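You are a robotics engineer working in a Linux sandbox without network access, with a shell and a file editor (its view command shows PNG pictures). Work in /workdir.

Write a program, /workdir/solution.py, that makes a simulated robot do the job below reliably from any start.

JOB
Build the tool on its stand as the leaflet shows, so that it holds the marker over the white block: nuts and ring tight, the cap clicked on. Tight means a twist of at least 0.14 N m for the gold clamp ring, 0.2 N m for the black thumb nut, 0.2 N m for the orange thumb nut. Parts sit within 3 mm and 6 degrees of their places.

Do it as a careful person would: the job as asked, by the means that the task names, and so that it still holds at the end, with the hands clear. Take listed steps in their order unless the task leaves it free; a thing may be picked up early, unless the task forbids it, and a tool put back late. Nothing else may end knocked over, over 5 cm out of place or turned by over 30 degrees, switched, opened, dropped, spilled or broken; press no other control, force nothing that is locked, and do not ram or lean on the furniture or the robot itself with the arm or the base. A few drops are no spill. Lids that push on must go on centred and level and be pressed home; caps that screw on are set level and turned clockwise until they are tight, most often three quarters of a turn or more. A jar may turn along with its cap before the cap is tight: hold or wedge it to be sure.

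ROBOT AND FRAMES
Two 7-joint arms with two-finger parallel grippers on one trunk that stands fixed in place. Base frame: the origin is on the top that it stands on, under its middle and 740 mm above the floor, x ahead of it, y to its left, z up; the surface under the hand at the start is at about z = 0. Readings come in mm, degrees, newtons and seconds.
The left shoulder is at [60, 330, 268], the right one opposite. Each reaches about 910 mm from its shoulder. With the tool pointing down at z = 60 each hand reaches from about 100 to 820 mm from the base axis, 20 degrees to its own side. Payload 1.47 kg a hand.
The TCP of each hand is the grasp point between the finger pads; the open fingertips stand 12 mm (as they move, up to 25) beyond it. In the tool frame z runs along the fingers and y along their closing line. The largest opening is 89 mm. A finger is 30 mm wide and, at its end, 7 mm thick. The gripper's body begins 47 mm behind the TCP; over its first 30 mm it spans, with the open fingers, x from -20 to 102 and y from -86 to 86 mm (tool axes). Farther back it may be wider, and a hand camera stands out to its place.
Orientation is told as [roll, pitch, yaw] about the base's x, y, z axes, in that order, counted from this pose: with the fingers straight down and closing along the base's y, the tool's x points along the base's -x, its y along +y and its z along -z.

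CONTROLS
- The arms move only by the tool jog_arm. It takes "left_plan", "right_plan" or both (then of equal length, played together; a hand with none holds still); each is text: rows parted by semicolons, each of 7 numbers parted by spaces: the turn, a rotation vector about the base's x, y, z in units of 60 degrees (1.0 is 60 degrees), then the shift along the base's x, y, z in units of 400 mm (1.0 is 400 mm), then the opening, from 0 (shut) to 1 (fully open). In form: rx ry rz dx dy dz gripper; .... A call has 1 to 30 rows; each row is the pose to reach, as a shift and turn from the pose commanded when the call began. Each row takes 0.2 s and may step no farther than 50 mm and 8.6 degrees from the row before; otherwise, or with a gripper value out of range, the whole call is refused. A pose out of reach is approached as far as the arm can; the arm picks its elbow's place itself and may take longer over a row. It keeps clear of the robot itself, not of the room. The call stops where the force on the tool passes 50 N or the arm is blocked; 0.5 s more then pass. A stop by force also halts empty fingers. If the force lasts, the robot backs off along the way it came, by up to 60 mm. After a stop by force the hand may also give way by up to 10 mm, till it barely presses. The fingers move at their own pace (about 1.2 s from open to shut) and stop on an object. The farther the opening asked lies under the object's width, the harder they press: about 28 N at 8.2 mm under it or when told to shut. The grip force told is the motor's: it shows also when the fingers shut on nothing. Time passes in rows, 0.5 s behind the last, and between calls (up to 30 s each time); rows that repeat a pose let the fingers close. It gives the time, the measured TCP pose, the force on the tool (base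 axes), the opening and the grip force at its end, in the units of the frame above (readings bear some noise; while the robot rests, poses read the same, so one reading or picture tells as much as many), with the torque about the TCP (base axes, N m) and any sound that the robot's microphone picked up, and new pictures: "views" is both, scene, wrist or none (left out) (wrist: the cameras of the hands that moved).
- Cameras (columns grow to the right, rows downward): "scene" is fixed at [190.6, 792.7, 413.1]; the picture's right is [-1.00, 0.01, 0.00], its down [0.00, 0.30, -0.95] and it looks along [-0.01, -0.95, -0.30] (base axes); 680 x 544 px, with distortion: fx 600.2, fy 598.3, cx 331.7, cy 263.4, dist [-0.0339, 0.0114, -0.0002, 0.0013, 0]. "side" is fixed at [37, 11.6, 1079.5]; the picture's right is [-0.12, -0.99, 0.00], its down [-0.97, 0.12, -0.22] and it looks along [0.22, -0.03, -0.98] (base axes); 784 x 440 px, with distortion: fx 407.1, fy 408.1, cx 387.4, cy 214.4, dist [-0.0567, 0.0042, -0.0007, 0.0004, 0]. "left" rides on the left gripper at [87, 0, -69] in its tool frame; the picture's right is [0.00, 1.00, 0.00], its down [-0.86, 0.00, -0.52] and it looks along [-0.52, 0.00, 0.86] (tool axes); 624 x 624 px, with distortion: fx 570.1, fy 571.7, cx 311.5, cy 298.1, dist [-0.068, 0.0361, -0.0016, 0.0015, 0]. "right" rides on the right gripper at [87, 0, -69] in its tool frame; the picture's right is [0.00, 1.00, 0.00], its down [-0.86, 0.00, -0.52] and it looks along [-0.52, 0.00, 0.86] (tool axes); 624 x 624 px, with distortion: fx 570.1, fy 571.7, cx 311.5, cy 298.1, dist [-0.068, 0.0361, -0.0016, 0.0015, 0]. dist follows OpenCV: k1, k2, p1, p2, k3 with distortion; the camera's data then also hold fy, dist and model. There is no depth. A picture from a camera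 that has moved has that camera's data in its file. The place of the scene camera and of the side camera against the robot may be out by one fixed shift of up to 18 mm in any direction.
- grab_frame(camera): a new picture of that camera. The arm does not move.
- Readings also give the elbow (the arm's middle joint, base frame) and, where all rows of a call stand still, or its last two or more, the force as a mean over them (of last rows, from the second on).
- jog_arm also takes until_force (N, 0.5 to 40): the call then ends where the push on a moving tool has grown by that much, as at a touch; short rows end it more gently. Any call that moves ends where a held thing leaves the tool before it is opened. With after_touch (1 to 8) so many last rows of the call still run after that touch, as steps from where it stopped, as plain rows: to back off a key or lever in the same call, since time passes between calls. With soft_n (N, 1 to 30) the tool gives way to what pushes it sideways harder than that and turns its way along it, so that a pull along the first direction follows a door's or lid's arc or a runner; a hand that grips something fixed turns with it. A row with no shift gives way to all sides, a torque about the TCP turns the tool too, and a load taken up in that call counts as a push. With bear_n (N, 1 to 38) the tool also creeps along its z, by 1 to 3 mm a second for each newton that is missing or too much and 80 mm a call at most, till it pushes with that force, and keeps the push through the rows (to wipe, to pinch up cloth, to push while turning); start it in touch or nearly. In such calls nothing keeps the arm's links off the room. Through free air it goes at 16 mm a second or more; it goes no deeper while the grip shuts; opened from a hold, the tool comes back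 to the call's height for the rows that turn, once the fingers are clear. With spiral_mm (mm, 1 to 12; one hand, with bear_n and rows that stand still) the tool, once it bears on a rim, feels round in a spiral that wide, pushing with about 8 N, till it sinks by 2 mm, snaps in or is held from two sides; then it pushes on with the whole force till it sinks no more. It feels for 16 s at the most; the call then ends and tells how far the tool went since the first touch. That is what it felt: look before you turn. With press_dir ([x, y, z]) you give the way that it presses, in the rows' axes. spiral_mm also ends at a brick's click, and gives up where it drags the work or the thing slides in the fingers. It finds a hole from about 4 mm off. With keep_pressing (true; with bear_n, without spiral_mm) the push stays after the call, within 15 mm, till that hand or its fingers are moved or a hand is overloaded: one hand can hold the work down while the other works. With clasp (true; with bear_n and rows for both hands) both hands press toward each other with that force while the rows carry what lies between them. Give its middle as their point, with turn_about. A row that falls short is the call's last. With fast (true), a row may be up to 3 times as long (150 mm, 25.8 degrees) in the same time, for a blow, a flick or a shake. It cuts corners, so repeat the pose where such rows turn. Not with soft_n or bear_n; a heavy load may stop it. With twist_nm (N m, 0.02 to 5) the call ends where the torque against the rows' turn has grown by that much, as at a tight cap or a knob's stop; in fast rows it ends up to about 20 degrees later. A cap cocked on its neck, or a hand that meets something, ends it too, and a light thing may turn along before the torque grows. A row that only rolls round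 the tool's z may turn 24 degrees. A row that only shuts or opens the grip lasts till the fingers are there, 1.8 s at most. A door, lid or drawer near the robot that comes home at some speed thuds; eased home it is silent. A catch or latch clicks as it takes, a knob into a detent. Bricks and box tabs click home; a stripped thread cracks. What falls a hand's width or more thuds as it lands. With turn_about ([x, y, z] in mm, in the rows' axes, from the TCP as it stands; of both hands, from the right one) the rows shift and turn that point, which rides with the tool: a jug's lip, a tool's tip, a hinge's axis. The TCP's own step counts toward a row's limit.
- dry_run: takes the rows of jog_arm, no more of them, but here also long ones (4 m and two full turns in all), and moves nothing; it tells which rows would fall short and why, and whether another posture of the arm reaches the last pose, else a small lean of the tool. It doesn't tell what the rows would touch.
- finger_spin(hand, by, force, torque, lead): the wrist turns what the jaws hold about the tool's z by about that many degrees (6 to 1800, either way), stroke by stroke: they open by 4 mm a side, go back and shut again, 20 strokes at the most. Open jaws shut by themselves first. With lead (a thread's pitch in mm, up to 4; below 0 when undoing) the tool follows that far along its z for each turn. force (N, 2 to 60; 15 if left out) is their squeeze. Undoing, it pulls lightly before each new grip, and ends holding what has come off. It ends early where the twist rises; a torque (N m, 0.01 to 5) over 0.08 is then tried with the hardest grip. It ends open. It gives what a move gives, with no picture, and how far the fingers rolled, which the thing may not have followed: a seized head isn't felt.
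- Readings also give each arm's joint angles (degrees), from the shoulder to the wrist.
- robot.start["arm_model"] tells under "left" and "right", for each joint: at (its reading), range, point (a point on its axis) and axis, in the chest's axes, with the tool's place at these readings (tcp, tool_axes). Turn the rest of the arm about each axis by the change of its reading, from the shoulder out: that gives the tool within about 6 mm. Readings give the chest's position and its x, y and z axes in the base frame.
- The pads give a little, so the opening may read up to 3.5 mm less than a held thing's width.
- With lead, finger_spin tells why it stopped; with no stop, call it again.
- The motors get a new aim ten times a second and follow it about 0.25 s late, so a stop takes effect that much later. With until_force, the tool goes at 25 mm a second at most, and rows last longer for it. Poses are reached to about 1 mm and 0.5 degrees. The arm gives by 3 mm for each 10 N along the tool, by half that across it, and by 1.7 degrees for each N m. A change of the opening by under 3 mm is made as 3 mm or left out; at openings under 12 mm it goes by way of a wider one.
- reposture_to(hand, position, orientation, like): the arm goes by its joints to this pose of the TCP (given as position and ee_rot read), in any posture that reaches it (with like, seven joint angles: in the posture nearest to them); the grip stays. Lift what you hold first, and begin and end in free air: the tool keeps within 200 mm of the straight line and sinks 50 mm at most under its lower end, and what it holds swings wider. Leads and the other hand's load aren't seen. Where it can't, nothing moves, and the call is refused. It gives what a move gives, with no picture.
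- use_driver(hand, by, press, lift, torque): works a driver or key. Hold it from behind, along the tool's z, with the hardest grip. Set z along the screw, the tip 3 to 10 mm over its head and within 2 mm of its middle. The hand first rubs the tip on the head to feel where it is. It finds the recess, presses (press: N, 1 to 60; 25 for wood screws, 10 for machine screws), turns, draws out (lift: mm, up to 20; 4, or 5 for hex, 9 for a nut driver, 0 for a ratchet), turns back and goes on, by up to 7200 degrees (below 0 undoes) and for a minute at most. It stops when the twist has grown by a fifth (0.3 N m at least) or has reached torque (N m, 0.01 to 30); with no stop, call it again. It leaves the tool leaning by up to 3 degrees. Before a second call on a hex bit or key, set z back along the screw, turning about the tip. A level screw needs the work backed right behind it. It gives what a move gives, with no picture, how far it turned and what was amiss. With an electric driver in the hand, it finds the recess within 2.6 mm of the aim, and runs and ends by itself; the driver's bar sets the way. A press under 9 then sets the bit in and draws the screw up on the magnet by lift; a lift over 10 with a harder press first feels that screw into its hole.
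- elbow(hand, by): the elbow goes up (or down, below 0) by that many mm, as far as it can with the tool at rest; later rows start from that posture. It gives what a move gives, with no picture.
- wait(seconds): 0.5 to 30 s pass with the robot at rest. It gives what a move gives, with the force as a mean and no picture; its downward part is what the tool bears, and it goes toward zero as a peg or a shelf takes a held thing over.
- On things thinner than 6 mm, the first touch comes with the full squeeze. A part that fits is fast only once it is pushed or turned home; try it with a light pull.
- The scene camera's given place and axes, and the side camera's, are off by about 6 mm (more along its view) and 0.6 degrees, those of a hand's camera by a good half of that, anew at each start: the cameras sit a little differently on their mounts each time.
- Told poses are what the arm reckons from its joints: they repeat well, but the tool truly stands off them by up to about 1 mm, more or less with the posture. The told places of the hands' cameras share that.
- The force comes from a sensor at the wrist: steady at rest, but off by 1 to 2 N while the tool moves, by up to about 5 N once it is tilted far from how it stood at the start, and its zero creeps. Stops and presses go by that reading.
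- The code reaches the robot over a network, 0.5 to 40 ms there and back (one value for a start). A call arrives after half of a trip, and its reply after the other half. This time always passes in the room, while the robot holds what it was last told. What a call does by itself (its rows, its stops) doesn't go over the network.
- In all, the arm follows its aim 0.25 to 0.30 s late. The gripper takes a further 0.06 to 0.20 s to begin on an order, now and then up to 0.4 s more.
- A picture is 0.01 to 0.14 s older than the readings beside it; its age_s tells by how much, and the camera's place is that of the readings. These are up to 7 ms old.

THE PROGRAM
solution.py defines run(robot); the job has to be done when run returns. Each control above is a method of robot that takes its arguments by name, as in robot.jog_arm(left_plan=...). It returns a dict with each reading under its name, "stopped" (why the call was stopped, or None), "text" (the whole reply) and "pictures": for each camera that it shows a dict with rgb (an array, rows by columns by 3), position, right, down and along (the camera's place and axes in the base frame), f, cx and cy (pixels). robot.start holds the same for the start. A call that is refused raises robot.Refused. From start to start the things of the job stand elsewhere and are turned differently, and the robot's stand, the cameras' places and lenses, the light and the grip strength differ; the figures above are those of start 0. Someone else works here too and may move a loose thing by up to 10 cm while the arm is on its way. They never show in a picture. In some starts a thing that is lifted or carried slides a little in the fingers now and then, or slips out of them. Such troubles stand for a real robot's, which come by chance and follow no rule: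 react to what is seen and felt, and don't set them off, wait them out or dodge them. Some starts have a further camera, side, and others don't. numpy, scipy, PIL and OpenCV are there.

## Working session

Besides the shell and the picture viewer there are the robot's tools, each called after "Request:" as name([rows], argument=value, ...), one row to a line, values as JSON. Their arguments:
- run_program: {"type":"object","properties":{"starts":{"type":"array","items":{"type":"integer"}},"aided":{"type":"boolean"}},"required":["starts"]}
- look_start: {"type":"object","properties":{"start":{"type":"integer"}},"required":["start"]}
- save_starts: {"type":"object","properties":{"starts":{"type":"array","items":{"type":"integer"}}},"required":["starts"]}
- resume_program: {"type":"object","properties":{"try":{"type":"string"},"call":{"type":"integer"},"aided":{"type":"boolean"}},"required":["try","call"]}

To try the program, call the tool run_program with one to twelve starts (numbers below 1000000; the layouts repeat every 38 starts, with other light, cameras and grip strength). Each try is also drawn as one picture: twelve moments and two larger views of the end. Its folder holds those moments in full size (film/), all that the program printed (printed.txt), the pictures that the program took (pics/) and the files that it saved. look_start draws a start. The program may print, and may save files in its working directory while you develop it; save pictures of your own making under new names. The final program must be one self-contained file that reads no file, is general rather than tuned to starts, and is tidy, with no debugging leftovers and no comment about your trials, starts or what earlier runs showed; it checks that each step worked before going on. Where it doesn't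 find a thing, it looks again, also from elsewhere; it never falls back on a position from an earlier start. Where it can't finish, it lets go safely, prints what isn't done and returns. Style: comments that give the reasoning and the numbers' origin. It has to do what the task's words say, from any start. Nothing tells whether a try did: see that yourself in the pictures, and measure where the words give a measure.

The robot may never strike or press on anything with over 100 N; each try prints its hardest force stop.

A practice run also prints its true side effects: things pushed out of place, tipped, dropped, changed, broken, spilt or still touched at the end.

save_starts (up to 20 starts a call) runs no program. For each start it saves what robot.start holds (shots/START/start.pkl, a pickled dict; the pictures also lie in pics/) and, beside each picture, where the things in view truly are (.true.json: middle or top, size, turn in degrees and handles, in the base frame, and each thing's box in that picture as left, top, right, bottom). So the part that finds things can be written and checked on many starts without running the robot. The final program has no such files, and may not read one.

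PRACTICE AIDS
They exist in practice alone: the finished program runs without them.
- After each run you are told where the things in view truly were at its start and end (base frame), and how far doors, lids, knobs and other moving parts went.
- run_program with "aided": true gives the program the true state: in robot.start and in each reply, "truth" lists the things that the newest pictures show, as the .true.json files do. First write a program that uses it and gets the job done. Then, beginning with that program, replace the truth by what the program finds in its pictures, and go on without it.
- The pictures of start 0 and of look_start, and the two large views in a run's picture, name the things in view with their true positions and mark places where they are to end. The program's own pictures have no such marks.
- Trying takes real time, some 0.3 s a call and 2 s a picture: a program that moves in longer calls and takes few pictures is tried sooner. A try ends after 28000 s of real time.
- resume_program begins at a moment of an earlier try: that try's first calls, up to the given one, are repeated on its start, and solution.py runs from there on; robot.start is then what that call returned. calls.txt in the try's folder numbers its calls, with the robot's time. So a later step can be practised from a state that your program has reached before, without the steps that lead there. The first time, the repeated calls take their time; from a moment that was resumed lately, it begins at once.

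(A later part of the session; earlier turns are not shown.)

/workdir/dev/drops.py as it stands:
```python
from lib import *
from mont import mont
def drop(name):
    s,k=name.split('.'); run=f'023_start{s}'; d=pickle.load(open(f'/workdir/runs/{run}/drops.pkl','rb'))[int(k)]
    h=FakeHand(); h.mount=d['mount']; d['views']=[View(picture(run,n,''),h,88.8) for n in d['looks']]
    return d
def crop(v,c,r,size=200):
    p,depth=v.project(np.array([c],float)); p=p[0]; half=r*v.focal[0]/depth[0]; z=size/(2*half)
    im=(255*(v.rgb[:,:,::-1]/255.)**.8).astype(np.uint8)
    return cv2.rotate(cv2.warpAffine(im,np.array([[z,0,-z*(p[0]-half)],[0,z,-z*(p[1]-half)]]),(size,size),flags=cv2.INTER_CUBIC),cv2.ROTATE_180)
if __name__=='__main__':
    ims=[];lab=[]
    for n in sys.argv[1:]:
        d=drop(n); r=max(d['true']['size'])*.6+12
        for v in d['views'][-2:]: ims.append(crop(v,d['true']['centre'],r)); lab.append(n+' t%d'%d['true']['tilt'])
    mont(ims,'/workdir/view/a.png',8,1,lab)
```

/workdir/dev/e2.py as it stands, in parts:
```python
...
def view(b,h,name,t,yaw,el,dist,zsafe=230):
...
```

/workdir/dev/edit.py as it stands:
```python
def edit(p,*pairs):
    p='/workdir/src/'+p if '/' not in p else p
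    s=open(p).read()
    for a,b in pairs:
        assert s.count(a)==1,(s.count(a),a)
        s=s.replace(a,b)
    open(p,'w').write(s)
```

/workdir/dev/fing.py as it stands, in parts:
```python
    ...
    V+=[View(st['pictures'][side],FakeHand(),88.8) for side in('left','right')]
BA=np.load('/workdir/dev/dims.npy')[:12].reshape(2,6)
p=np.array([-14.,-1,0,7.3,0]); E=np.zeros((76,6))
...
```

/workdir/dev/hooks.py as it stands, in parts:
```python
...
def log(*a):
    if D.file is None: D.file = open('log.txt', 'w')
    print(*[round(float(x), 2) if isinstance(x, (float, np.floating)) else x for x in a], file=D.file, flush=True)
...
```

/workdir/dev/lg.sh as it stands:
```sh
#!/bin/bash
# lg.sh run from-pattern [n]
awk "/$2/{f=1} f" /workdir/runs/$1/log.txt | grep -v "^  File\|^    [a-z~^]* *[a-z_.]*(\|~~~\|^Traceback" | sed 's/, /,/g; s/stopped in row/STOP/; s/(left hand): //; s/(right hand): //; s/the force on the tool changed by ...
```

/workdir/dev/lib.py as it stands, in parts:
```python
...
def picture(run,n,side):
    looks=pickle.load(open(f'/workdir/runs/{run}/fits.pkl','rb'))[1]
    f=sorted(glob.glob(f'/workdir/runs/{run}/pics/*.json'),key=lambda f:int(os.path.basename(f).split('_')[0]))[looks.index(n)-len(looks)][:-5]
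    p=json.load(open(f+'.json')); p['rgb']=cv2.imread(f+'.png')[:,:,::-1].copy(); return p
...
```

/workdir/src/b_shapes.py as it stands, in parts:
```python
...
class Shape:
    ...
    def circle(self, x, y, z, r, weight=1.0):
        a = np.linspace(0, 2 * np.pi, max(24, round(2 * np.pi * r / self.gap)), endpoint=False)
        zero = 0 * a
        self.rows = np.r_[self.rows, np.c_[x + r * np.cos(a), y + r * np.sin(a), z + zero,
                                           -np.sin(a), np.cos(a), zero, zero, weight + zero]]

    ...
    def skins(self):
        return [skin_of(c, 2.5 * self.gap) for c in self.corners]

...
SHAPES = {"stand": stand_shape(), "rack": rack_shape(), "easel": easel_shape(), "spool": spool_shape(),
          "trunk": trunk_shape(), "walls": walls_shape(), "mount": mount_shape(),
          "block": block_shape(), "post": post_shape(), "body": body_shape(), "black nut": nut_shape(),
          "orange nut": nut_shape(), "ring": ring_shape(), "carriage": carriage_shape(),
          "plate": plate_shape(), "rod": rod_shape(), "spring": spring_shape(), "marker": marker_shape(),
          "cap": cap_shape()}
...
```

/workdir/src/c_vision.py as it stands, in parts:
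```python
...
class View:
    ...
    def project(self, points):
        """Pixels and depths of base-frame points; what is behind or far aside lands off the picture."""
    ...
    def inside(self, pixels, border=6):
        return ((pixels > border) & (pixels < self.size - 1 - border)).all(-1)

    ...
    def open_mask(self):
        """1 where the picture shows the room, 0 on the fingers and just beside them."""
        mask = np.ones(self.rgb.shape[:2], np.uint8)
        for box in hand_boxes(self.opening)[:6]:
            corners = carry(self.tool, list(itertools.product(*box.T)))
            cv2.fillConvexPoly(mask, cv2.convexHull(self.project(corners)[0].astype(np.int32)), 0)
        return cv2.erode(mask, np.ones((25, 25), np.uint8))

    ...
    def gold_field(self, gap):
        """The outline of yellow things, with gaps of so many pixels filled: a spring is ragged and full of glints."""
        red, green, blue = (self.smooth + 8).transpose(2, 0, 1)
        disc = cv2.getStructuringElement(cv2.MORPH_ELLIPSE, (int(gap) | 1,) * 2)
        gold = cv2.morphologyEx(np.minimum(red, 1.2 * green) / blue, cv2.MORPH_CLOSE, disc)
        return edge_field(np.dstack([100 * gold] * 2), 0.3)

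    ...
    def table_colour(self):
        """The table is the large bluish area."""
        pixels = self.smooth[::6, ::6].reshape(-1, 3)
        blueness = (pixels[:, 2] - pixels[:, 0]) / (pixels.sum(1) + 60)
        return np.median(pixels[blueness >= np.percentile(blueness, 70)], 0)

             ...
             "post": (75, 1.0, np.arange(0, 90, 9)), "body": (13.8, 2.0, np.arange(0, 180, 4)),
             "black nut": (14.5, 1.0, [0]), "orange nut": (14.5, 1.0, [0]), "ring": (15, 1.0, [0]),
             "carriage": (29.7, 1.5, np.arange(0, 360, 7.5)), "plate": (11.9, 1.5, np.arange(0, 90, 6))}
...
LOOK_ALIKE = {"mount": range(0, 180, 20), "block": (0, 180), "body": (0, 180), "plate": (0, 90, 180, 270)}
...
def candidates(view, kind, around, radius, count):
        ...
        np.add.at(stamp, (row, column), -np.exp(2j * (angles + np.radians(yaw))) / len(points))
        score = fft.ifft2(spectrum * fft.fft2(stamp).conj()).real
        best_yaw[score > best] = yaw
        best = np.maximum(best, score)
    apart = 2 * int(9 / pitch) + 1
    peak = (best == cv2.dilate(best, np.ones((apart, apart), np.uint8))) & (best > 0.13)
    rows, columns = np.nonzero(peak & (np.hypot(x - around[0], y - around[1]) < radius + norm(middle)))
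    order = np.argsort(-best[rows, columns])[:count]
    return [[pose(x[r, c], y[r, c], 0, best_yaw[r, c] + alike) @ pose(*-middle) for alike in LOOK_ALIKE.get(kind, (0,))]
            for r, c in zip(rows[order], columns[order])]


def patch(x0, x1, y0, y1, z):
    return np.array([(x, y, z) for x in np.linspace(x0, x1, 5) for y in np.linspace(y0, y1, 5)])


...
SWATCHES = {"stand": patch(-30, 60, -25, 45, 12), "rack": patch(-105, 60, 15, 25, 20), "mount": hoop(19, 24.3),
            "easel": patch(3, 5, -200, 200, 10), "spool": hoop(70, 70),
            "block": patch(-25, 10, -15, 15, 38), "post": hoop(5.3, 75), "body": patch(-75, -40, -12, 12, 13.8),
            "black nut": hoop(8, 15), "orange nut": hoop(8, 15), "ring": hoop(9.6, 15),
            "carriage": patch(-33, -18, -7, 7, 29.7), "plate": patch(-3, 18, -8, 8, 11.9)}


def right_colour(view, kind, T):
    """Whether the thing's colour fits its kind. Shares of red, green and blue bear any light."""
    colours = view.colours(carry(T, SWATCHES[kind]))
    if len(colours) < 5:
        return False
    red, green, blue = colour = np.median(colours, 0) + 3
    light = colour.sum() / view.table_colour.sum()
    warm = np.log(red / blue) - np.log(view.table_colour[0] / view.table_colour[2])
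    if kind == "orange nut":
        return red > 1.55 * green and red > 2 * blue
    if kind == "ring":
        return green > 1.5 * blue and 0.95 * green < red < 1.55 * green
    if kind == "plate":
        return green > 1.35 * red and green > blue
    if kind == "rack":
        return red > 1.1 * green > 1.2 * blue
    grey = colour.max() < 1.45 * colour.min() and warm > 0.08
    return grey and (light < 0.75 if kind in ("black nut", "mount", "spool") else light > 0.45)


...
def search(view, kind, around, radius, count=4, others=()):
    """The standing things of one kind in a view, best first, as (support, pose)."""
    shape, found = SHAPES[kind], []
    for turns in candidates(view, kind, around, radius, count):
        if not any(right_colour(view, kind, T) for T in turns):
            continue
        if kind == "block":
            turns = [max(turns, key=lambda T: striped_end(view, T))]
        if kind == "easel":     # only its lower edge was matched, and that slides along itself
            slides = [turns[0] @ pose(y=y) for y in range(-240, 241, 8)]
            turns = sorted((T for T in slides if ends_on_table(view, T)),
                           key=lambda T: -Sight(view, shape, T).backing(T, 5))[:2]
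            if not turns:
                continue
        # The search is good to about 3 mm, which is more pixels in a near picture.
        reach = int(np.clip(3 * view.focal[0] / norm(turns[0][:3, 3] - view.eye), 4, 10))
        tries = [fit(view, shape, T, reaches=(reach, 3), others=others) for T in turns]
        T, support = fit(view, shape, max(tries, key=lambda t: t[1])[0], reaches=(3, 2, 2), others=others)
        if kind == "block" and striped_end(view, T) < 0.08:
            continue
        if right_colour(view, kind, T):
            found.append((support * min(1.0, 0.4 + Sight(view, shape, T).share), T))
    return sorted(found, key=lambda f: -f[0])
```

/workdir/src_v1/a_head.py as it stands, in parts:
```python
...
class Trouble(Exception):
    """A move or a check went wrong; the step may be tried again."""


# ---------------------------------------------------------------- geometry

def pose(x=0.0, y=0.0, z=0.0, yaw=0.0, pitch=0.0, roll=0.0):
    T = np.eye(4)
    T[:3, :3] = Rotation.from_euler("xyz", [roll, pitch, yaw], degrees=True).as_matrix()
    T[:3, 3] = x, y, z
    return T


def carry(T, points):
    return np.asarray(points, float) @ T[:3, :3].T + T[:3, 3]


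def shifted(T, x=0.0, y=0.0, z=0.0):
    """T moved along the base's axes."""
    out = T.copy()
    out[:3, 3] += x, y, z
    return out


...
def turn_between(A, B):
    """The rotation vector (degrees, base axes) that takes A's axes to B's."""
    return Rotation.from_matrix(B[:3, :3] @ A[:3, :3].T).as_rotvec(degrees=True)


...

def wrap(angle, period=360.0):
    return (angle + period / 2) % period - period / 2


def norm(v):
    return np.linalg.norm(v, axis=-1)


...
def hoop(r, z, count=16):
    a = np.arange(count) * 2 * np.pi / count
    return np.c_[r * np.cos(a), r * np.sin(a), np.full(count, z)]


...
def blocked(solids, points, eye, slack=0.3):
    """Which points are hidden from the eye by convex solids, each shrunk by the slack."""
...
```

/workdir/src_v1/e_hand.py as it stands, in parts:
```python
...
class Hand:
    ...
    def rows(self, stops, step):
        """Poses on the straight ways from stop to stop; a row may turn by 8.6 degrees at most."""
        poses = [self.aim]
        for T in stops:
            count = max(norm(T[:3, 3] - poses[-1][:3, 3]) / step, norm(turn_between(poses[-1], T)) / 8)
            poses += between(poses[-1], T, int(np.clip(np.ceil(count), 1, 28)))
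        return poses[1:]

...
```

```bash
cd /workdir && W=150 dev/lg.sh 020_start10 "STEP 15" 400 | grep -v " jog . [5-9]  \| jog . 1[01]  " | (head -32; echo ...; tail -62 | head -60) | cut -c1-165
```

```text
STEP 15 ring at call 490
plan ring right 1.31 
  #491 t1036/58 jog r 2  [287.5,-362.4,300.7] [-0.4,0.9,-179.8] F [-0.4,0.5,-1.3] M [-0.07,-0.06,0.0] w 42.2 0.1
  #492 t1038/60 rep r 1  [291.2,-462.0,146.2] [0.2,-0.1,80.7] F [-0.2,0.8,-0.8] M [-0.12,-0.05,0.01] w 42.2 0.1
  #493 look right
    fit relocate ring sup 0.95 d [ 0.22 -0.54 -0.  ] [-0.    0.    4.09]
  #494 t1040/62 jog r 4  [291.1,-461.9,43.3] [0.2,0.0,81.1] F [-0.2,0.7,-1.0] M [-0.12,-0.04,0.0] w 42.2 0.1
  #495 t1041/63 jog r 4 {'until_force': 8} [291.2,-462.0,30.8] [0.2,0.0,81.1] F [-0.2,0.7,-1.0] M [-0.11,-0.04,0.0] w 42.2 0.1
  #496 t1043/64 jog r 2  [291.2,-462.0,30.8] [0.2,0.0,81.1] F [-0.3,0.9,-1.1] M [-0.15,-0.04,0.0] w 28.2 28.0
  #497 look right
    fit take ring sup 0.83 d [0.11 0.31 0.  ] [-0.    0.   -0.01]
    fit take ring sup 0.83 d [ 0.04  0.01 -0.02] [-0.07  0.15  0.01]
  #499 t1047/71 jog r 4  [291.5,-461.9,226.2] [0.2,0.0,81.1] F [-0.3,0.6,-1.3] M [-0.1,-0.06,0.0] w 28.2 28.0
  #500 t1051/76 rep r 1  [285.3,-360.8,278.7] [0.1,0.0,-91.0] F [-0.4,0.6,-0.9] M [-0.09,-0.07,0.0] w 28.2 27.7
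  #501 look right
    fit measure_hold ring sup 0.72 d [ 0.1   0.01 -0.01] [ 0.   -0.37 -0.  ]
    fit measure_work stand sup 0.65 d [-0.14 -0.54 -0.  ] [ 0.   -0.    0.24]
    fit measure_work carriage sup 0.89 d [ 0.01 -0.08 -0.  ] [ 0.   -0.   -0.08]
  #502 t1052/79 jog r 2  [285.4,-362.1,249.0] [0.5,0.4,-90.6] F [-0.4,0.7,-0.9] M [-0.11,-0.06,0.0] w 28.2 27.7
  #503 t1056/83 jog r 15 {'until_force': 6} [285.5,-362.1,234.3] [0.5,0.4,-90.6] F [-0.8,0.6,-1.1] M [-0.1,-0.12,0.0] w 28.2 27.8
height 61.87 False
here [ 285.5 -362.1  234.3]
  #504 look right
swing -30 30 30.0
  #506 t1060/94 jog r 9 {'until_force': 4} [287.0,-362.5,174.9] [0.3,0.5,-60.8] F [-0.6,0.7,0.2] M [-0.12,-0.06,0.0] w 28.2 28.7 STOP 9 force
touch 2.47
  #507 t1061/99 jog r 5 {'bear_n': 5} [286.5,-362.7,174.0] [-0.3,0.7,-120.9] F [-1.6,-1.5,5.1] M [-0.01,0.05,0.02] w 28.2 27.8
after 1.57
  #508 t1063/103 jog r 6 {'until_force': 4} [286.1,-362.6,174.2] [-0.2,0.6,-120.8] F [0.2,-0.3,-0.6] M [-0.09,-0.07,-0.02] w 28.2 28.5
pull 1.77
  #509 t1064/106 jog r 2  [286.5,-361.9,174.7] [-0.2,0.5,-120.7] F [-0.7,-1.0,-1.7] M [-0.13,-0.07,0.02] w 28.2 28.0
  #511 t1068/113 jog r 3 {'twist_nm': 0.1} [286.5,-362.2,174.4] [-0.3,0.6,-120.7] F [-0.4,0.1,-1.0] M [-0.09,-0.03,0.01] w 28.2 27.7
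...
w 22.1 0.2
    raise Trouble(f"the {self.side} hand did not get through: {stopped or 'out of reach'}")
<run_path>.Trouble: the right hand did not get through: out of reach

left [-3.69  1.68 -0.23] [ 0.12 -0.18  0.25]
right [-1.75 -1.78 -0.17] [-0.02  0.01  0.27]
```

```bash
cd /workdir && grep -n "turned" runs/020_start10/log.txt | head; awk '/^turned/{f=1} f' runs/020_start10/log.txt | sed 's/, /,/g' | cut -c1-175 | head -24; grep -B3 "^turned" runs/020_start10/log.txt | cut -c1-175; for r in 021 022; do echo $r; tail -22 runs/${r}_start10/log.txt | sed 's/, /,/g' | cut -c1-200; done
```

```text
102:turned 1080
turned 1080
  #546 t1138/257 jog r 28 {'twist_nm': 0.231} [285.6,-362.7,171.7] [-0.1,0.5,-74.6] F [-1.0,-0.7,-0.5] M [-0.08,-0.12,0.06] w 27.2 27.6 stopped in row 8 (right hand): the torq
gain 6.09
  #547 t1141/264 jog r 28 {'twist_nm': 0.231} [285.4,-363.0,171.7] [-0.2,0.5,-78.6] F [-0.1,0.0,-1.1] M [-0.1,-0.11,0.03] w 27.2 27.7 stopped in row 6 (right hand): the torque
gain 4.0
  #548 t1142/267 jog r 28 {'twist_nm': 0.231} [284.9,-363.0,171.9] [-0.1,0.5,-79.6] F [-0.3,0.2,-0.9] M [-0.07,-0.1,0.15] w 27.2 27.6 stopped in row 4 (right hand): the torque
gain 1.0
  #549 t1143/270 jog r 28 {'twist_nm': 0.231} [284.8,-362.9,171.9] [-0.1,0.6,-80.6] F [0.7,0.9,-1.2] M [-0.1,-0.09,0.03] w 27.5 27.8 stopped in row 4 (right hand): the torque 
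gain 1.0
  #550 t1145/272 jog r 2  [284.7,-362.9,171.9] [-0.1,0.6,-80.6] F [-0.5,0.7,-1.2] M [-0.11,-0.08,0.0] w 34.6 0.1
  #551 t1147/273 jog r 7  [284.2,-362.6,297.8] [-0.1,0.6,-80.6] F [-0.6,0.4,-0.9] M [-0.07,-0.1,0.0] w 34.6 0.1
  #552 look right
    fit measure_work stand sup 0.48 d [-0.22  0.24 -0.  ] [ 0.   -0.   -0.01]
    fit measure_work carriage sup 0.54 d [-1.13 -0.03  0.  ] [-0.    0.   -0.62]
    fit do_step ring sup 0.55 d [-1.29  0.11  1.85] [-1.59 -3.74 -0.16]
STEP 16 cap at call 552
plan cap right 0.97 
  #553 t1149/276 jog r 2  [284.2,-362.6,297.6] [-0.1,0.6,-80.6] F [-0.5,0.4,-0.9] M [-0.06,-0.09,0.0] w 29.4 0.0
  #554 t1150/277 rep r 1  [423.7,-556.0,183.6] [0.1,0.0,-90.2] F [-0.2,0.6,-1.2] M [-0.1,-0.04,0.0] w 29.4 0.1
  #555 look right
    fit relocate rack sup 0.94 d [-1.04  0.55  0.  ] [ 0.    0.   -0.32]
    fit relocate cap sup 0.59 d [-0.27 -0.18  0.  ] [-0.23  1.03 -0.01]
  #556 t1152/279 jog r 4  [423.1,-555.2,98.3] [-1.2,-0.3,-90.6] F [-0.3,0.8,-0.7] M [-0.12,-0.05,0.01] w 29.4 0.0
  #557 t1154/280 jog r 8 {'until_force': 8} [422.8,-555.6,69.5] [-1.2,-0.3,-90.6] F [-0.8,0.3,-1.0] M [-0.05,-0.11,0.01] w 29.4 0.1
  #543 t1132/246 jog r 3 {'twist_nm': 0.1} [286.5, -362.4, 171.2] [-0.4, 0.7, -120.7] F [-1.3, 0.2, -0.9] M [-0.08, -0.05, 0.07] w 27.5 28.0
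  #544 t1135/249 jog r 6  [286.7, -362.4, 171.1] [0.3, 0.6, -60.7] F [-0.4, 0.6, -0.7] M [-0.07, -0.03, 0.0] w 27.5 28.1
  #545 t1136/251 jog r 3 {'twist_nm': 0.1} [287.5, -362.7, 172.5] [0.5, 0.5, -68.5] F [3.4, 0.1, -0.6] M [-0.06, -0.14, -0.21] w 27.2 28.5 stopped in row 2 (right hand): the t
turned 1080
021
  #320 t659/5 rep l 1  [382.4,553.5,407.3] [-0.8,-1.9,146.8] F [0.3,-0.2,-0.3] M [0.05,0.06,0.01] w 34.6 0.0
  #321 t662/7 rep l 1  [84.6,599.0,460.5] [-0.2,-0.1,-165.3] F [0.4,-0.2,-0.1] M [0.04,0.08,0.01] w 34.6 0.0
  #322 t663/8 jog r 2  [83.6,-599.3,460.3] [0.1,0.0,164.8] F [-0.2,0.7,-0.2] M [-0.11,-0.02,0.0] w 40.3 0.1
  #323 t665/10 rep r 1  [265.9,-487.6,361.3] [-0.2,-0.3,127.5] F [0.0,0.4,-0.5] M [-0.07,0.0,0.0] w 40.3 0.0
  #324 t668/12 rep r 1  [289.6,-291.7,251.0] [-0.1,0.0,89.3] F [-0.2,0.4,-0.3] M [-0.06,-0.04,0.0] w 40.3 0.1
  #325 look right
    fit state stand sup 0.96 d [-0.62  0.56 -0.  ] [-0.    0.    0.63]
    fit state body sup 0.82 d [-0.29  0.18 -0.  ] [-0.    0.   -0.89]
  #326 t669/14 jog r 3  [289.3,-291.7,181.3] [0.0,-0.1,89.3] F [0.0,0.4,-0.2] M [-0.07,0.01,-0.01] w 40.3 0.1
  #327 t671/15 jog r 2  [288.5,-291.8,181.0] [0.1,-0.1,89.4] F [-2.5,0.3,0.3] M [-0.06,0.04,0.0] w 24.0 28.3
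  #328 t672/18 jog r 4  [288.6,-291.8,181.0] [0.1,-0.1,89.4] F [-2.6,0.5,0.1] M [-0.09,0.04,0.03] w 24.0 28.1
  #329 t673/20 jog r 4  [288.8,-291.8,181.0] [0.1,-0.1,89.4] F [-4.5,-1.0,1.3] M [-0.06,0.04,0.05] w 24.0 27.6
  #330 t675/23 jog r 4  [289.3,-291.9,180.9] [0.2,-0.1,89.5] F [-7.0,0.9,2.4] M [-0.04,0.04,0.12] w 24.0 28.0
  #331 t676/25 jog r 4  [289.9,-291.8,181.0] [0.3,-0.1,89.8] F [-7.4,0.5,2.9] M [0.0,0.1,0.24] w 24.0 27.8
  #332 t678/28 jog r 4  [290.6,-291.9,180.8] [0.5,-0.1,89.8] F [-10.2,-1.0,3.8] M [0.01,0.1,0.28] w 24.0 27.8
  #333 t679/30 jog r 4  [291.0,-291.9,180.8] [0.5,-0.1,89.9] F [-11.0,-1.1,4.1] M [0.01,0.14,0.31] w 24.0 28.1
  #334 t680/33 jog r 4  [291.6,-292.0,180.9] [0.7,-0.1,89.9] F [-13.8,0.9,5.0] M [0.01,0.19,0.28] w 24.0 27.5
  #335 t682/36 jog r 2  [290.9,-291.8,180.9] [0.5,0.0,89.8] F [-0.4,0.3,-0.2] M [-0.05,-0.05,0.0] w 40.3 0.2
  #336 t684/36 jog r 3  [293.6,-292.2,251.4] [-0.5,0.0,89.0] F [-0.1,0.3,-0.6] M [-0.05,-0.01,0.0] w 40.3 0.2
  #337 look right
    fit state stand sup 1.00 d [-0.58  0.63 -0.  ] [-0.   -0.    0.61]
    fit state body sup 0.80 d [ 0.64  0.3  -0.  ] [-0.   -0.   -0.02]
022

The above exception was the direct cause of the following exception:

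Traceback (most recent call last):
  File "solution.py",line 1894,in run
    hand.travel(T); hand.set_fingers(50); hand.load = None; cell.things.remove(thing)
    ~~~~~~~~~~~^^^
  File "solution.py",line 1154,in travel
    self.reposture(self.arm.tool(q),q)
    ~~~~~~~~~~~~~~^^^^^^^^^^^^^^^^^^^^^
  File "solution.py",line 1131,in reposture
    reply = self.act("reposture_to",T,hand=self.side,position=T[:3,3].tolist(),
  File "solution.py",line 1036,in act
    reply = self.cell.call(control,**arguments)
  File "solution.py",line 1828,in _logged_call
    try: r = _call(self,control,**k)
             ~~~~~^^^^^^^^^^^^^^^^^^^^
  File "solution.py",line 1172,in call
    raise Trouble(f"{control} was refused: {why}") from why
<run_path>.Trouble: reposture_to was refused: it found no way there; nothing moved
```

```bash
cd /workdir && cat > /tmp/p1.py <<'EOF'
import sys; sys.path.insert(0,'/workdir/dev')
from edit import edit
edit('a_head.py',
('''    """A move or a check went wrong; the step may be tried again."""
''','''    """A move or a check went wrong; the step may be tried again."""


class Blocked(Trouble):
    """The arm could not go the chosen way; another way may do."""
'''),
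('''def wrap(angle, period=360.0):''','''def alike(A, B, distance, angle):
    return norm(A[:3, 3] - B[:3, 3]) < distance and norm(turn_between(A, B)) < angle


def wrap(angle, period=360.0):'''))
edit('c_vision.py',
('''            "carriage": patch(-33, -18, -7, 7, 29.7), "plate": patch(-3, 18, -8, 8, 11.9)}


def right_colour(view, kind, T):
    """Whether the thing's colour fits its kind. Shares of red, green and blue bear any light."""
    colours = view.colours(carry(T, SWATCHES[kind]))
    if len(colours) < 5:
        return False
    red, green, blue = colour = np.median(colours, 0) + 3
    light = colour.sum() / view.table_colour.sum()
    warm = np.log(red / blue) - np.log(view.table_colour[0] / view.table_colour[2])
    if kind == "orange nut":
        return red > 1.55 * green and red > 2 * blue
    if kind == "ring":
        return green > 1.5 * blue and 0.95 * green < red < 1.55 * green
    if kind == "plate":
        return green > 1.35 * red and green > blue
    if kind == "rack":
        return red > 1.1 * green > 1.2 * blue
    grey = colour.max() < 1.45 * colour.min() and warm > 0.08
    return grey and (light < 0.75 if kind in ("black nut", "mount", "spool") else light > 0.45)
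''','''            "carriage": patch(-33, -18, -7, 7, 29.7), "plate": patch(-3, 18, -8, 8, 11.9),
            "rod": hoop(1, 60), "spring": hoop(3, 17), "marker": hoop(2, 110), "cap": hoop(3, 30)}


def coloured_like(view, kind, colours):
    """Which of the colours fit a kind of thing. Shares of red, green and blue bear any light."""
    red, green, blue = colours = np.moveaxis(colours + 3, -1, 0)
    light = colours.sum(0) / view.table_colour.sum()
    warm = np.log(red / blue) - np.log(view.table_colour[0] / view.table_colour[2])
    if kind in ("orange nut", "marker", "cap"):
        return (red > 1.55 * green) & (red > (2 if kind == "orange nut" else 1.5) * blue)
    if kind == "ring":
        return (green > 1.5 * blue) & (0.95 * green < red) & (red < 1.55 * green)
    if kind == "spring":
        return (warm > 0.25) & (red < 1.55 * green)
    if kind == "plate":
        return (green > 1.35 * red) & (green > blue)
    if kind == "rack":
        return (red > 1.1 * green) & (1.1 * green > 1.2 * blue)
    if kind == "rod":       # a mirror
        return warm < 0.6
    grey = (colours.max(0) < 1.45 * colours.min(0)) & (warm > 0.08)
    return grey & (light < 0.75 if kind in ("black nut", "mount", "spool") else light > 0.45)


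def right_colour(view, kind, T):
    colours = view.colours(carry(T, SWATCHES[kind]))
    return len(colours) > 4 and coloured_like(view, kind, np.median(colours, 0))
'''),
('''    return sorted(found, key=lambda f: -f[0])


''','''    return sorted(found, key=lambda f: -f[0])
'''),
('''pose(x[r, c], y[r, c], 0, best_yaw[r, c] + alike) @ pose(*-middle) for alike in LOOK_ALIKE''','''pose(x[r, c], y[r, c], 0, best_yaw[r, c] + turn) @ pose(*-middle) for turn in LOOK_ALIKE'''))
EOF
python /tmp/p1.py; cat > src/c_wander.py <<'EOF'


# ---------------------------------------------------------------- things in any pose

class Clues:
    """The edges in a view that the known things don't account for, when a kind of thing is sought near a point."""

    def __init__(self, view, known, kind, near):
        self.view, self.kind, self.blurs = view, kind, {}
        self.mask = view.open_mask.copy()
        for thing in known:
            # A part may lie on the stand or the rack, so their tops are left open.
            flat = thing.kind in ("stand", "rack")
            for skin in thing.shape.skins[flat:]:
                self.cover(carry(thing.pose, skin))
            if flat:
                pixels, depth = view.project(carry(thing.pose, thing.shape.rows[:, :3]))
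                for pixel, far in zip(pixels[depth > 40], depth[depth > 40]):
                    cv2.circle(self.mask, pixel.astype(int), int(2.8 * view.focal[0] / far) + 1, 0, -1)
        self.field = (view.gold_field(4.5 * self.scale(near)) if kind == "spring" else view.field) * self.mask

    def cover(self, points):
        pixels, depth = self.view.project(points)
        if (depth > 40).sum() > 2:
            outline = cv2.convexHull(pixels[depth > 40].astype(np.int32))
            cv2.fillConvexPoly(self.mask, outline, 0)
            cv2.polylines(self.mask, [outline], True, 0, 9)

    def scale(self, point):
        """Pixels to the millimetre at a point."""
        return self.view.focal[0] / max(self.view.project(point)[1], 40)

    def at(self, image, points):
        """An image's values at the points; 0 outside the picture."""
        pixels = self.view.project(points)[0]
        column, row = pixels.clip(0, self.view.size - 1).astype(int).T
        return image[row, column] * self.view.inside(pixels)

    def blurred(self, pixels):
        """The field spread by so many pixels, as two channels; a clear edge keeps the length 1."""
        key = round(max(pixels, 1) * 2) / 2
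        if key not in self.blurs:
            field = cv2.GaussianBlur(np.dstack([self.field.real, self.field.imag]), (0, 0), key) * (0.5 + key)
            self.blurs[key] = (field / np.maximum(norm(field), 1)[..., None]).astype(np.float32)
        return self.blurs[key]

    def strangeness(self, points):
        """How much unexplained edge lies within 5 mm or so of each point, at half its worth where
        the colour is wrong; and whether the view shows the point."""
        spread = 5 * self.view.focal[0] / self.view.eye[2]
        tint = coloured_like(self.view, self.kind, self.view.smooth) * self.mask
        edges, tint, free = (self.at(cv2.GaussianBlur(image.astype(np.float32), (0, 0), spread), points)
                             for image in (np.abs(self.field), tint, self.mask))
        return edges / (free + 0.1) * np.minimum(0.5 + 3 * tint, 1) * (free > 0.3), free > 0.3

    def drawing(self, shape, T):
        """The shape's edges that face this view at the pose T: points (own frame), and strokes that add up to 1."""
        eye = carry(inverse(T), self.view.eye)
        points = shape.outline(eye)
        keep = ~blocked(shape.solids, points, eye)
        world = carry(T, points[keep])
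        step = self.view.project(world + shape.edges[keep, 3:6] @ T[:3, :3].T)[0] - self.view.project(world)[0]
        weight = shape.edges[keep, 7] * norm(step) + 1e-9
        return points[keep], -np.exp(2j * np.arctan2(step[:, 1], step[:, 0])) * weight / weight.sum()

    def agreement(self, drawing, poses, blur):
        """How well the picture bears a drawing out (0 to 1) at each of some nearly equal poses."""
        points, strokes = drawing
        world = points @ poses[:, :3, :3].swapaxes(1, 2) + poses[:, None, :3, 3]
        field = cv2.remap(self.blurred(blur * self.scale(world[0, 0])), self.view.project(world)[0].astype(np.float32),
                          None, cv2.INTER_LINEAR)
        return field[..., 0] @ strokes.real + field[..., 1] @ strokes.imag


LONG = ("post", "rod", "spring", "marker", "cap")
DISCS = ("black nut", "orange nut", "ring")
EITHER_END = ("post", "rod", "spring")


def attitudes(kind, step):
    """The ways in which a fallen thing may be turned, about a step (degrees) apart.

    Long and round things may point anywhere; the broad ones land on their base, or lean on an edge.
    """
    if kind not in LONG + DISCS:
        leans = [pose()] + [pose(yaw=way, pitch=12) @ pose(yaw=-way) for way in range(0, 360, 90)]
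        return [lean @ pose(yaw=yaw) for lean in leans for yaw in np.arange(0, 360, step)]
    found = [pose(yaw=yaw) for yaw in range(15, 90, 15) if kind == "post"]
    for tilt in np.linspace(0, 180, 2 * round(90 / step) + 1):
        if tilt < 90.1 or kind not in EITHER_END:
            count = max(round(360 * np.sin(np.radians(tilt)) / step), 1)
            found += [pose(yaw=360 * k / count, pitch=tilt) for k in range(count)]
    return found


def centred(shape, T, point):
    """T moved so that the shape's middle is at the point."""
    return shifted(T, *(point - carry(T, shape.middle)))


def rough_poses(clues, kind, centre, count):
    """The likeliest poses near a point. For each attitude the drawing is slid over each view, and
    the scores are added up over a grid in space."""
    shape = SHAPES[kind]
    cell = max(1.0, shape.radius / 25)
    reach = int(min(shape.radius + 15, 55) / cell)
    size = fft.next_fast_len(2 * (reach + int(shape.radius / cell) + 2))
    across, up = np.arange(-reach, reach + 1) * cell, np.arange(max(centre[2] - 35, 2), centre[2] + 45, cell)
    grid = np.stack(np.meshgrid(centre[0] + across, centre[1] + across, up), -1).reshape(-1, 3)
    plans = []
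    for clue in clues:
        middle, pitch = clue.view.project(centre)[0], cell * clue.scale(centre)
        axis = (np.arange(size) - size // 2) * pitch
        pixels = (np.dstack(np.meshgrid(axis, axis)) + middle).astype(np.float32)
        field = cv2.remap(clue.blurred(0.9 * pitch), pixels, None, cv2.INTER_LINEAR)
        column, row = ((clue.view.project(grid)[0] - middle) / pitch + size // 2).round().clip(0, size - 1).astype(int).T
        plans.append((clue, middle, pitch, fft.fft2(field[..., 0] + 1j * field[..., 1]), row * size + column))
    found = []
    for attitude in attitudes(kind, np.degrees(3.2 * cell / shape.radius)):
        T, total = centred(shape, attitude, centre), 0
        for clue, middle, pitch, spectrum, index in plans:
            points, strokes = clue.drawing(shape, T)
            column, row = ((clue.view.project(carry(T, points))[0] - middle) / pitch).round().astype(int).T
            stamp = np.zeros((size, size), np.complex64)
            np.add.at(stamp, (row % size, column % size), strokes)
            total = total + fft.ifft2(spectrum * fft.fft2(stamp).conj()).real.ravel()[index]
        total[grid[:, 2] < centre[2] - carry(T, shape.skin)[:, 2].min() - 2 * cell] = -1     # sunk into the table
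        found.append((total.max(), centred(shape, T, grid[total.argmax()])))
    kept = []
    for _, T in sorted(found, key=lambda f: -f[0]):
        if len(kept) < count and not any(alike(T, other, 8 + shape.radius / 3, 20) for other in kept):
            kept.append(T)
    return kept


def likeness(clues, shape, T):
    """How well all the views bear a pose out (0 to 1). What is hidden in a view doesn't count against it;
    the square roots make a match in one view alone count for little."""
    roots = shown = 0
    for clue in clues:
        points, strokes = drawing = clue.drawing(shape, T)
        share = np.abs(strokes) @ clue.at(clue.mask, carry(T, points))
        roots += np.sqrt(share * max(clue.agreement(drawing, T[None], 0.7)[0], 0))
        shown += share
    return float(roots / max(shown, 0.7 * len(clues))) ** 2


def polish(clues, shape, T, free=(1, 1, 1, 1, 1, 1), blurs=(2, 1.4, 1, 0.7, 0.7)):
    """Climb to the pose that the views bear out best, by trials of shrinking size along and about
    the free ones of the base's axes. Returns its likeness and the pose."""
    trials = np.random.default_rng(0)
    for blur in blurs:
        drawings = [clue.drawing(shape, T) for clue in clues]
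        for size in (1.0, 0.5, 0.25):
            twists = trials.normal(size=(120, 6)) * (trials.random((120, 6)) < 0.6) * size * blur * free
            twists[0] = 0
            poses = np.tile(T, (120, 1, 1))
            poses[:, :3, :3] = Rotation.from_rotvec(twists[:, 3:] / shape.radius).as_matrix() @ T[:3, :3]
            poses[:, :3, 3] = carry(T, shape.middle) + twists[:, :3] - poses[:, :3, :3] @ shape.middle
            T = poses[sum(clue.agreement(drawing, poses, blur) for clue, drawing in zip(clues, drawings)).argmax()]
    return likeness(clues, shape, T), T


def best_pose(clues, kind, centre):
    """The pose near a point that fits a thing of this kind best, with its likeness."""
    found = [polish(clues, SHAPES[kind], T) for T in rough_poses(clues, kind, centre, 8)]
    return max((f for f in found if any(right_colour(clue.view, kind, f[1]) for clue in clues)),
               key=lambda f: f[0], default=(0.0, None))
EOF
sed -i 's/if KINDS!=\[.all.\] and d0\[.kind.\] not in KINDS: continue/&/; s/sh=SHAPES\[d\[.kind.\]\]; dt=time.time()-t0/&\n        if T is None: print(name,d["kind"],"none"); continue/' dev/t13.py; cd dev; time python t13.py all | cut -c1-420
```

```text
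Traceback (most recent call last):
  File "/tmp/p1.py", line 16, in <module>
    edit('c_vision.py',
    ~~~~^^^^^^^^^^^^^^^
  File "/workdir/dev/edit.py", line 5, in edit
    assert s.count(a)==1,(s.count(a),a)
           ^^^^^^^^^^^^^
AssertionError: (0, '    return sorted(found, key=lambda f: -f[0])\n\n\n')
multiprocessing.pool.RemoteTraceback: 
"""
Traceback (most recent call last):
  File "/workdir/dev/t13.py", line 14, in one
    sc,T=best_pose(clues,d['kind'],c); sh=SHAPES[d['kind']]; dt=time.time()-t0
         ~~~~~~~~~^^^^^^^^^^^^^^^^^^^
  File "/workdir/src/c_wander.py", line 167, in best_pose
    return max((f for f in found if any(right_colour(clue.view, kind, f[1]) for clue in clues)),
  File "/workdir/src/c_wander.py", line 167, in <genexpr>
    return max((f for f in found if any(right_colour(clue.view, kind, f[1]) for clue in clues)),
                                    ~~~^^^^^^^^^^^^^^^^^^^^^^^^^^^^^^^^^^^^^^^^^^^^^^^^^^^^^^^
  File "/workdir/src/c_wander.py", line 167, in <genexpr>
    return max((f for f in found if any(right_colour(clue.view, kind, f[1]) for clue in clues)),
                                        ~~~~~~~~~~~~^^^^^^^^^^^^^^^^^^^^^^^
  File "/workdir/src/c_vision.py", line 287, in right_colour
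    colours = view.colours(carry(T, SWATCHES[kind]))
                                    ~~~~~~~~^^^^^^
KeyError: 'rod'
"""

The above exception was the direct cause of the following exception:

Traceback (most recent call last):
  File "/workdir/dev/t13.py", line 23, in <module>
    R=sum(Pool(2).map(one,(1,3,4,5,7,10),1),[])
          ~~~~~~~~~~~^^^^^^^^^^^^^^^^^^^^^^
KeyError: 'rod'

real	0m28.988s
user	0m50.591s
sys	0m0.616s
```

```bash
cd /workdir && python - <<'EOF'
s=open('/tmp/p1.py').read()
a=s.index("edit('a_head.py'"); b=s.index("edit('c_vision.py'")
s=s[:a]+s[b:]
s=s.replace("""('''    return sorted(found, key=lambda f: -f[0])


''','''    return sorted(found, key=lambda f: -f[0])
'''),
""","")
exec(s)
EOF
cd dev; time python t13.py all 2>&1 | tail -20 | cut -c1-420
```

```text
post 1.0 0.63/0.05 e1 t-0 | 1.7 0.69/0.03 e1 t-0 | 4.0 0.55/0.00 e1 t+0 | 4.7 0.53/0.00 e1 t+0 | 5.0 0.69/0.03 e2 t-0 | 5.7 0.65/0.03 e1 t-0 | 7.0 0.56/0.06 e2 t+0 | 7.6 0.72/0.03 e2 t-0 | 10.0 0.65/0.04 e1 t-0 | 10.7 0.58/0.00 e1 t+0
rod 1.1 0.72/0.29 e2 t-1 | 1.5 0.38/0.12 e13 t-0 | 3.0 0.40/0.08 e5 t-3 | 3.4 0.63/0.09 e1 t-2 | 4.1 0.68/0.15 e3 t-1 | 4.5 0.59/0.19 e3 t+0 | 5.1 0.58/0.16 e4 t+4 | 5.5 0.49/0.12 e14 t+10 | 7.1 0.60/0.26 e3 t-1 | 7.4 0.63/0.29 e2 t-1 | 10.1 0.51/0.14 e5 t+5 | 10.5 0.65/0.26 e4 t-0
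spring 1.2 0.41/0.07 e1 t-4 | 1.6 0.28/0.01 e2 t-7 | 3.1 0.26/0.11 e49 t+7 | 3.5 0.48/0.15 e5 t+24 | 4.2 0.62/0.08 e2 t-10 | 4.6 0.37/0.05 e2 t+2 | 5.2 0.63/0.03 e2 t-2 | 5.6 0.63/0.08 e1 t-4 | 7.2 0.69/0.02 e2 t-3 | 7.5 0.24/0.06 e1 t+2 | 10.2 0.63/0.05 e2 t-6 | 10.6 0.45/0.13 e15 t-46
marker 1.3 0.50/0.07 e2 t+1 | 3.2 0.46/0.00 e2 t+1 | 4.3 0.55/0.00 e1 t+0 | 5.3 0.55/0.00 e1 t+0 | 7.3 0.54/0.00 e3 t+1 | 10.3 0.57/0.00 e2 t-0
black nut 1.8 0.67/0.04 e1 t+4 | 3.6 0.73/0.03 e1 t+1 | 5.8 0.74/0.11 e2 t+6 | 7.7 0.68/0.12 e2 t+7 | 10.8 0.71/0.01 e1 t-0
orange nut 1.9 0.76/0.04 e1 t+2 | 3.8 0.09/0.03 e6 t+59 | 4.9 0.47/0.05 e2 t+0 | 5.10 0.74/0.07 e3 t+2 | 7.9 0.79/0.08 e2 t+1
plate 1.10 0.74/0.00 e1 t+0 | 3.9 0.76/0.00 e1 t+0 | 5.11 0.76/0.09 e1 t+1 | 7.10 0.78/0.02 e2 t+1 | 10.10 0.77/0.02 e2 t+1
carriage 1.11 0.63/0.00 e1 t+0 | 3.10 0.67/0.10 e1 t+0 | 4.10 0.60/0.05 e2 t+0 | 5.12 0.66/0.03 e1 t+0 | 7.11 0.72/0.07 e2 t+0
mount 1.12 0.71/0.04 e3 t+0 | 3.11 0.71/0.01 e1 t+0 | 4.11 0.70/0.01 e1 t+0 | 5.13 0.68/0.00 e2 t+1 | 10.11 0.72/0.02 e3 t+0
body 1.13 0.73/0.01 e2 t+0 | 3.12 0.73/0.02 e1 t+0 | 4.12 0.74/0.02 e1 t+0 | 7.13 0.69/0.02 e1 t+0 | 10.13 0.66/0.01 e1 t+0
ring 3.7 0.71/0.09 e1 t+1 | 4.8 0.68/0.05 e1 t+2 | 5.9 0.72/0.06 e2 t-3 | 7.8 0.75/0.00 e3 t+3 | 10.9 0.51/0.14 e3 t+2
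block 5.14 0.67/0.11 e2 t+2 | 7.12 0.73/0.10 e2 t+0 | 10.12 0.65/0.16 e2 t+1
real	3m25.292s
user	6m35.350s
sys	0m1.104s
```

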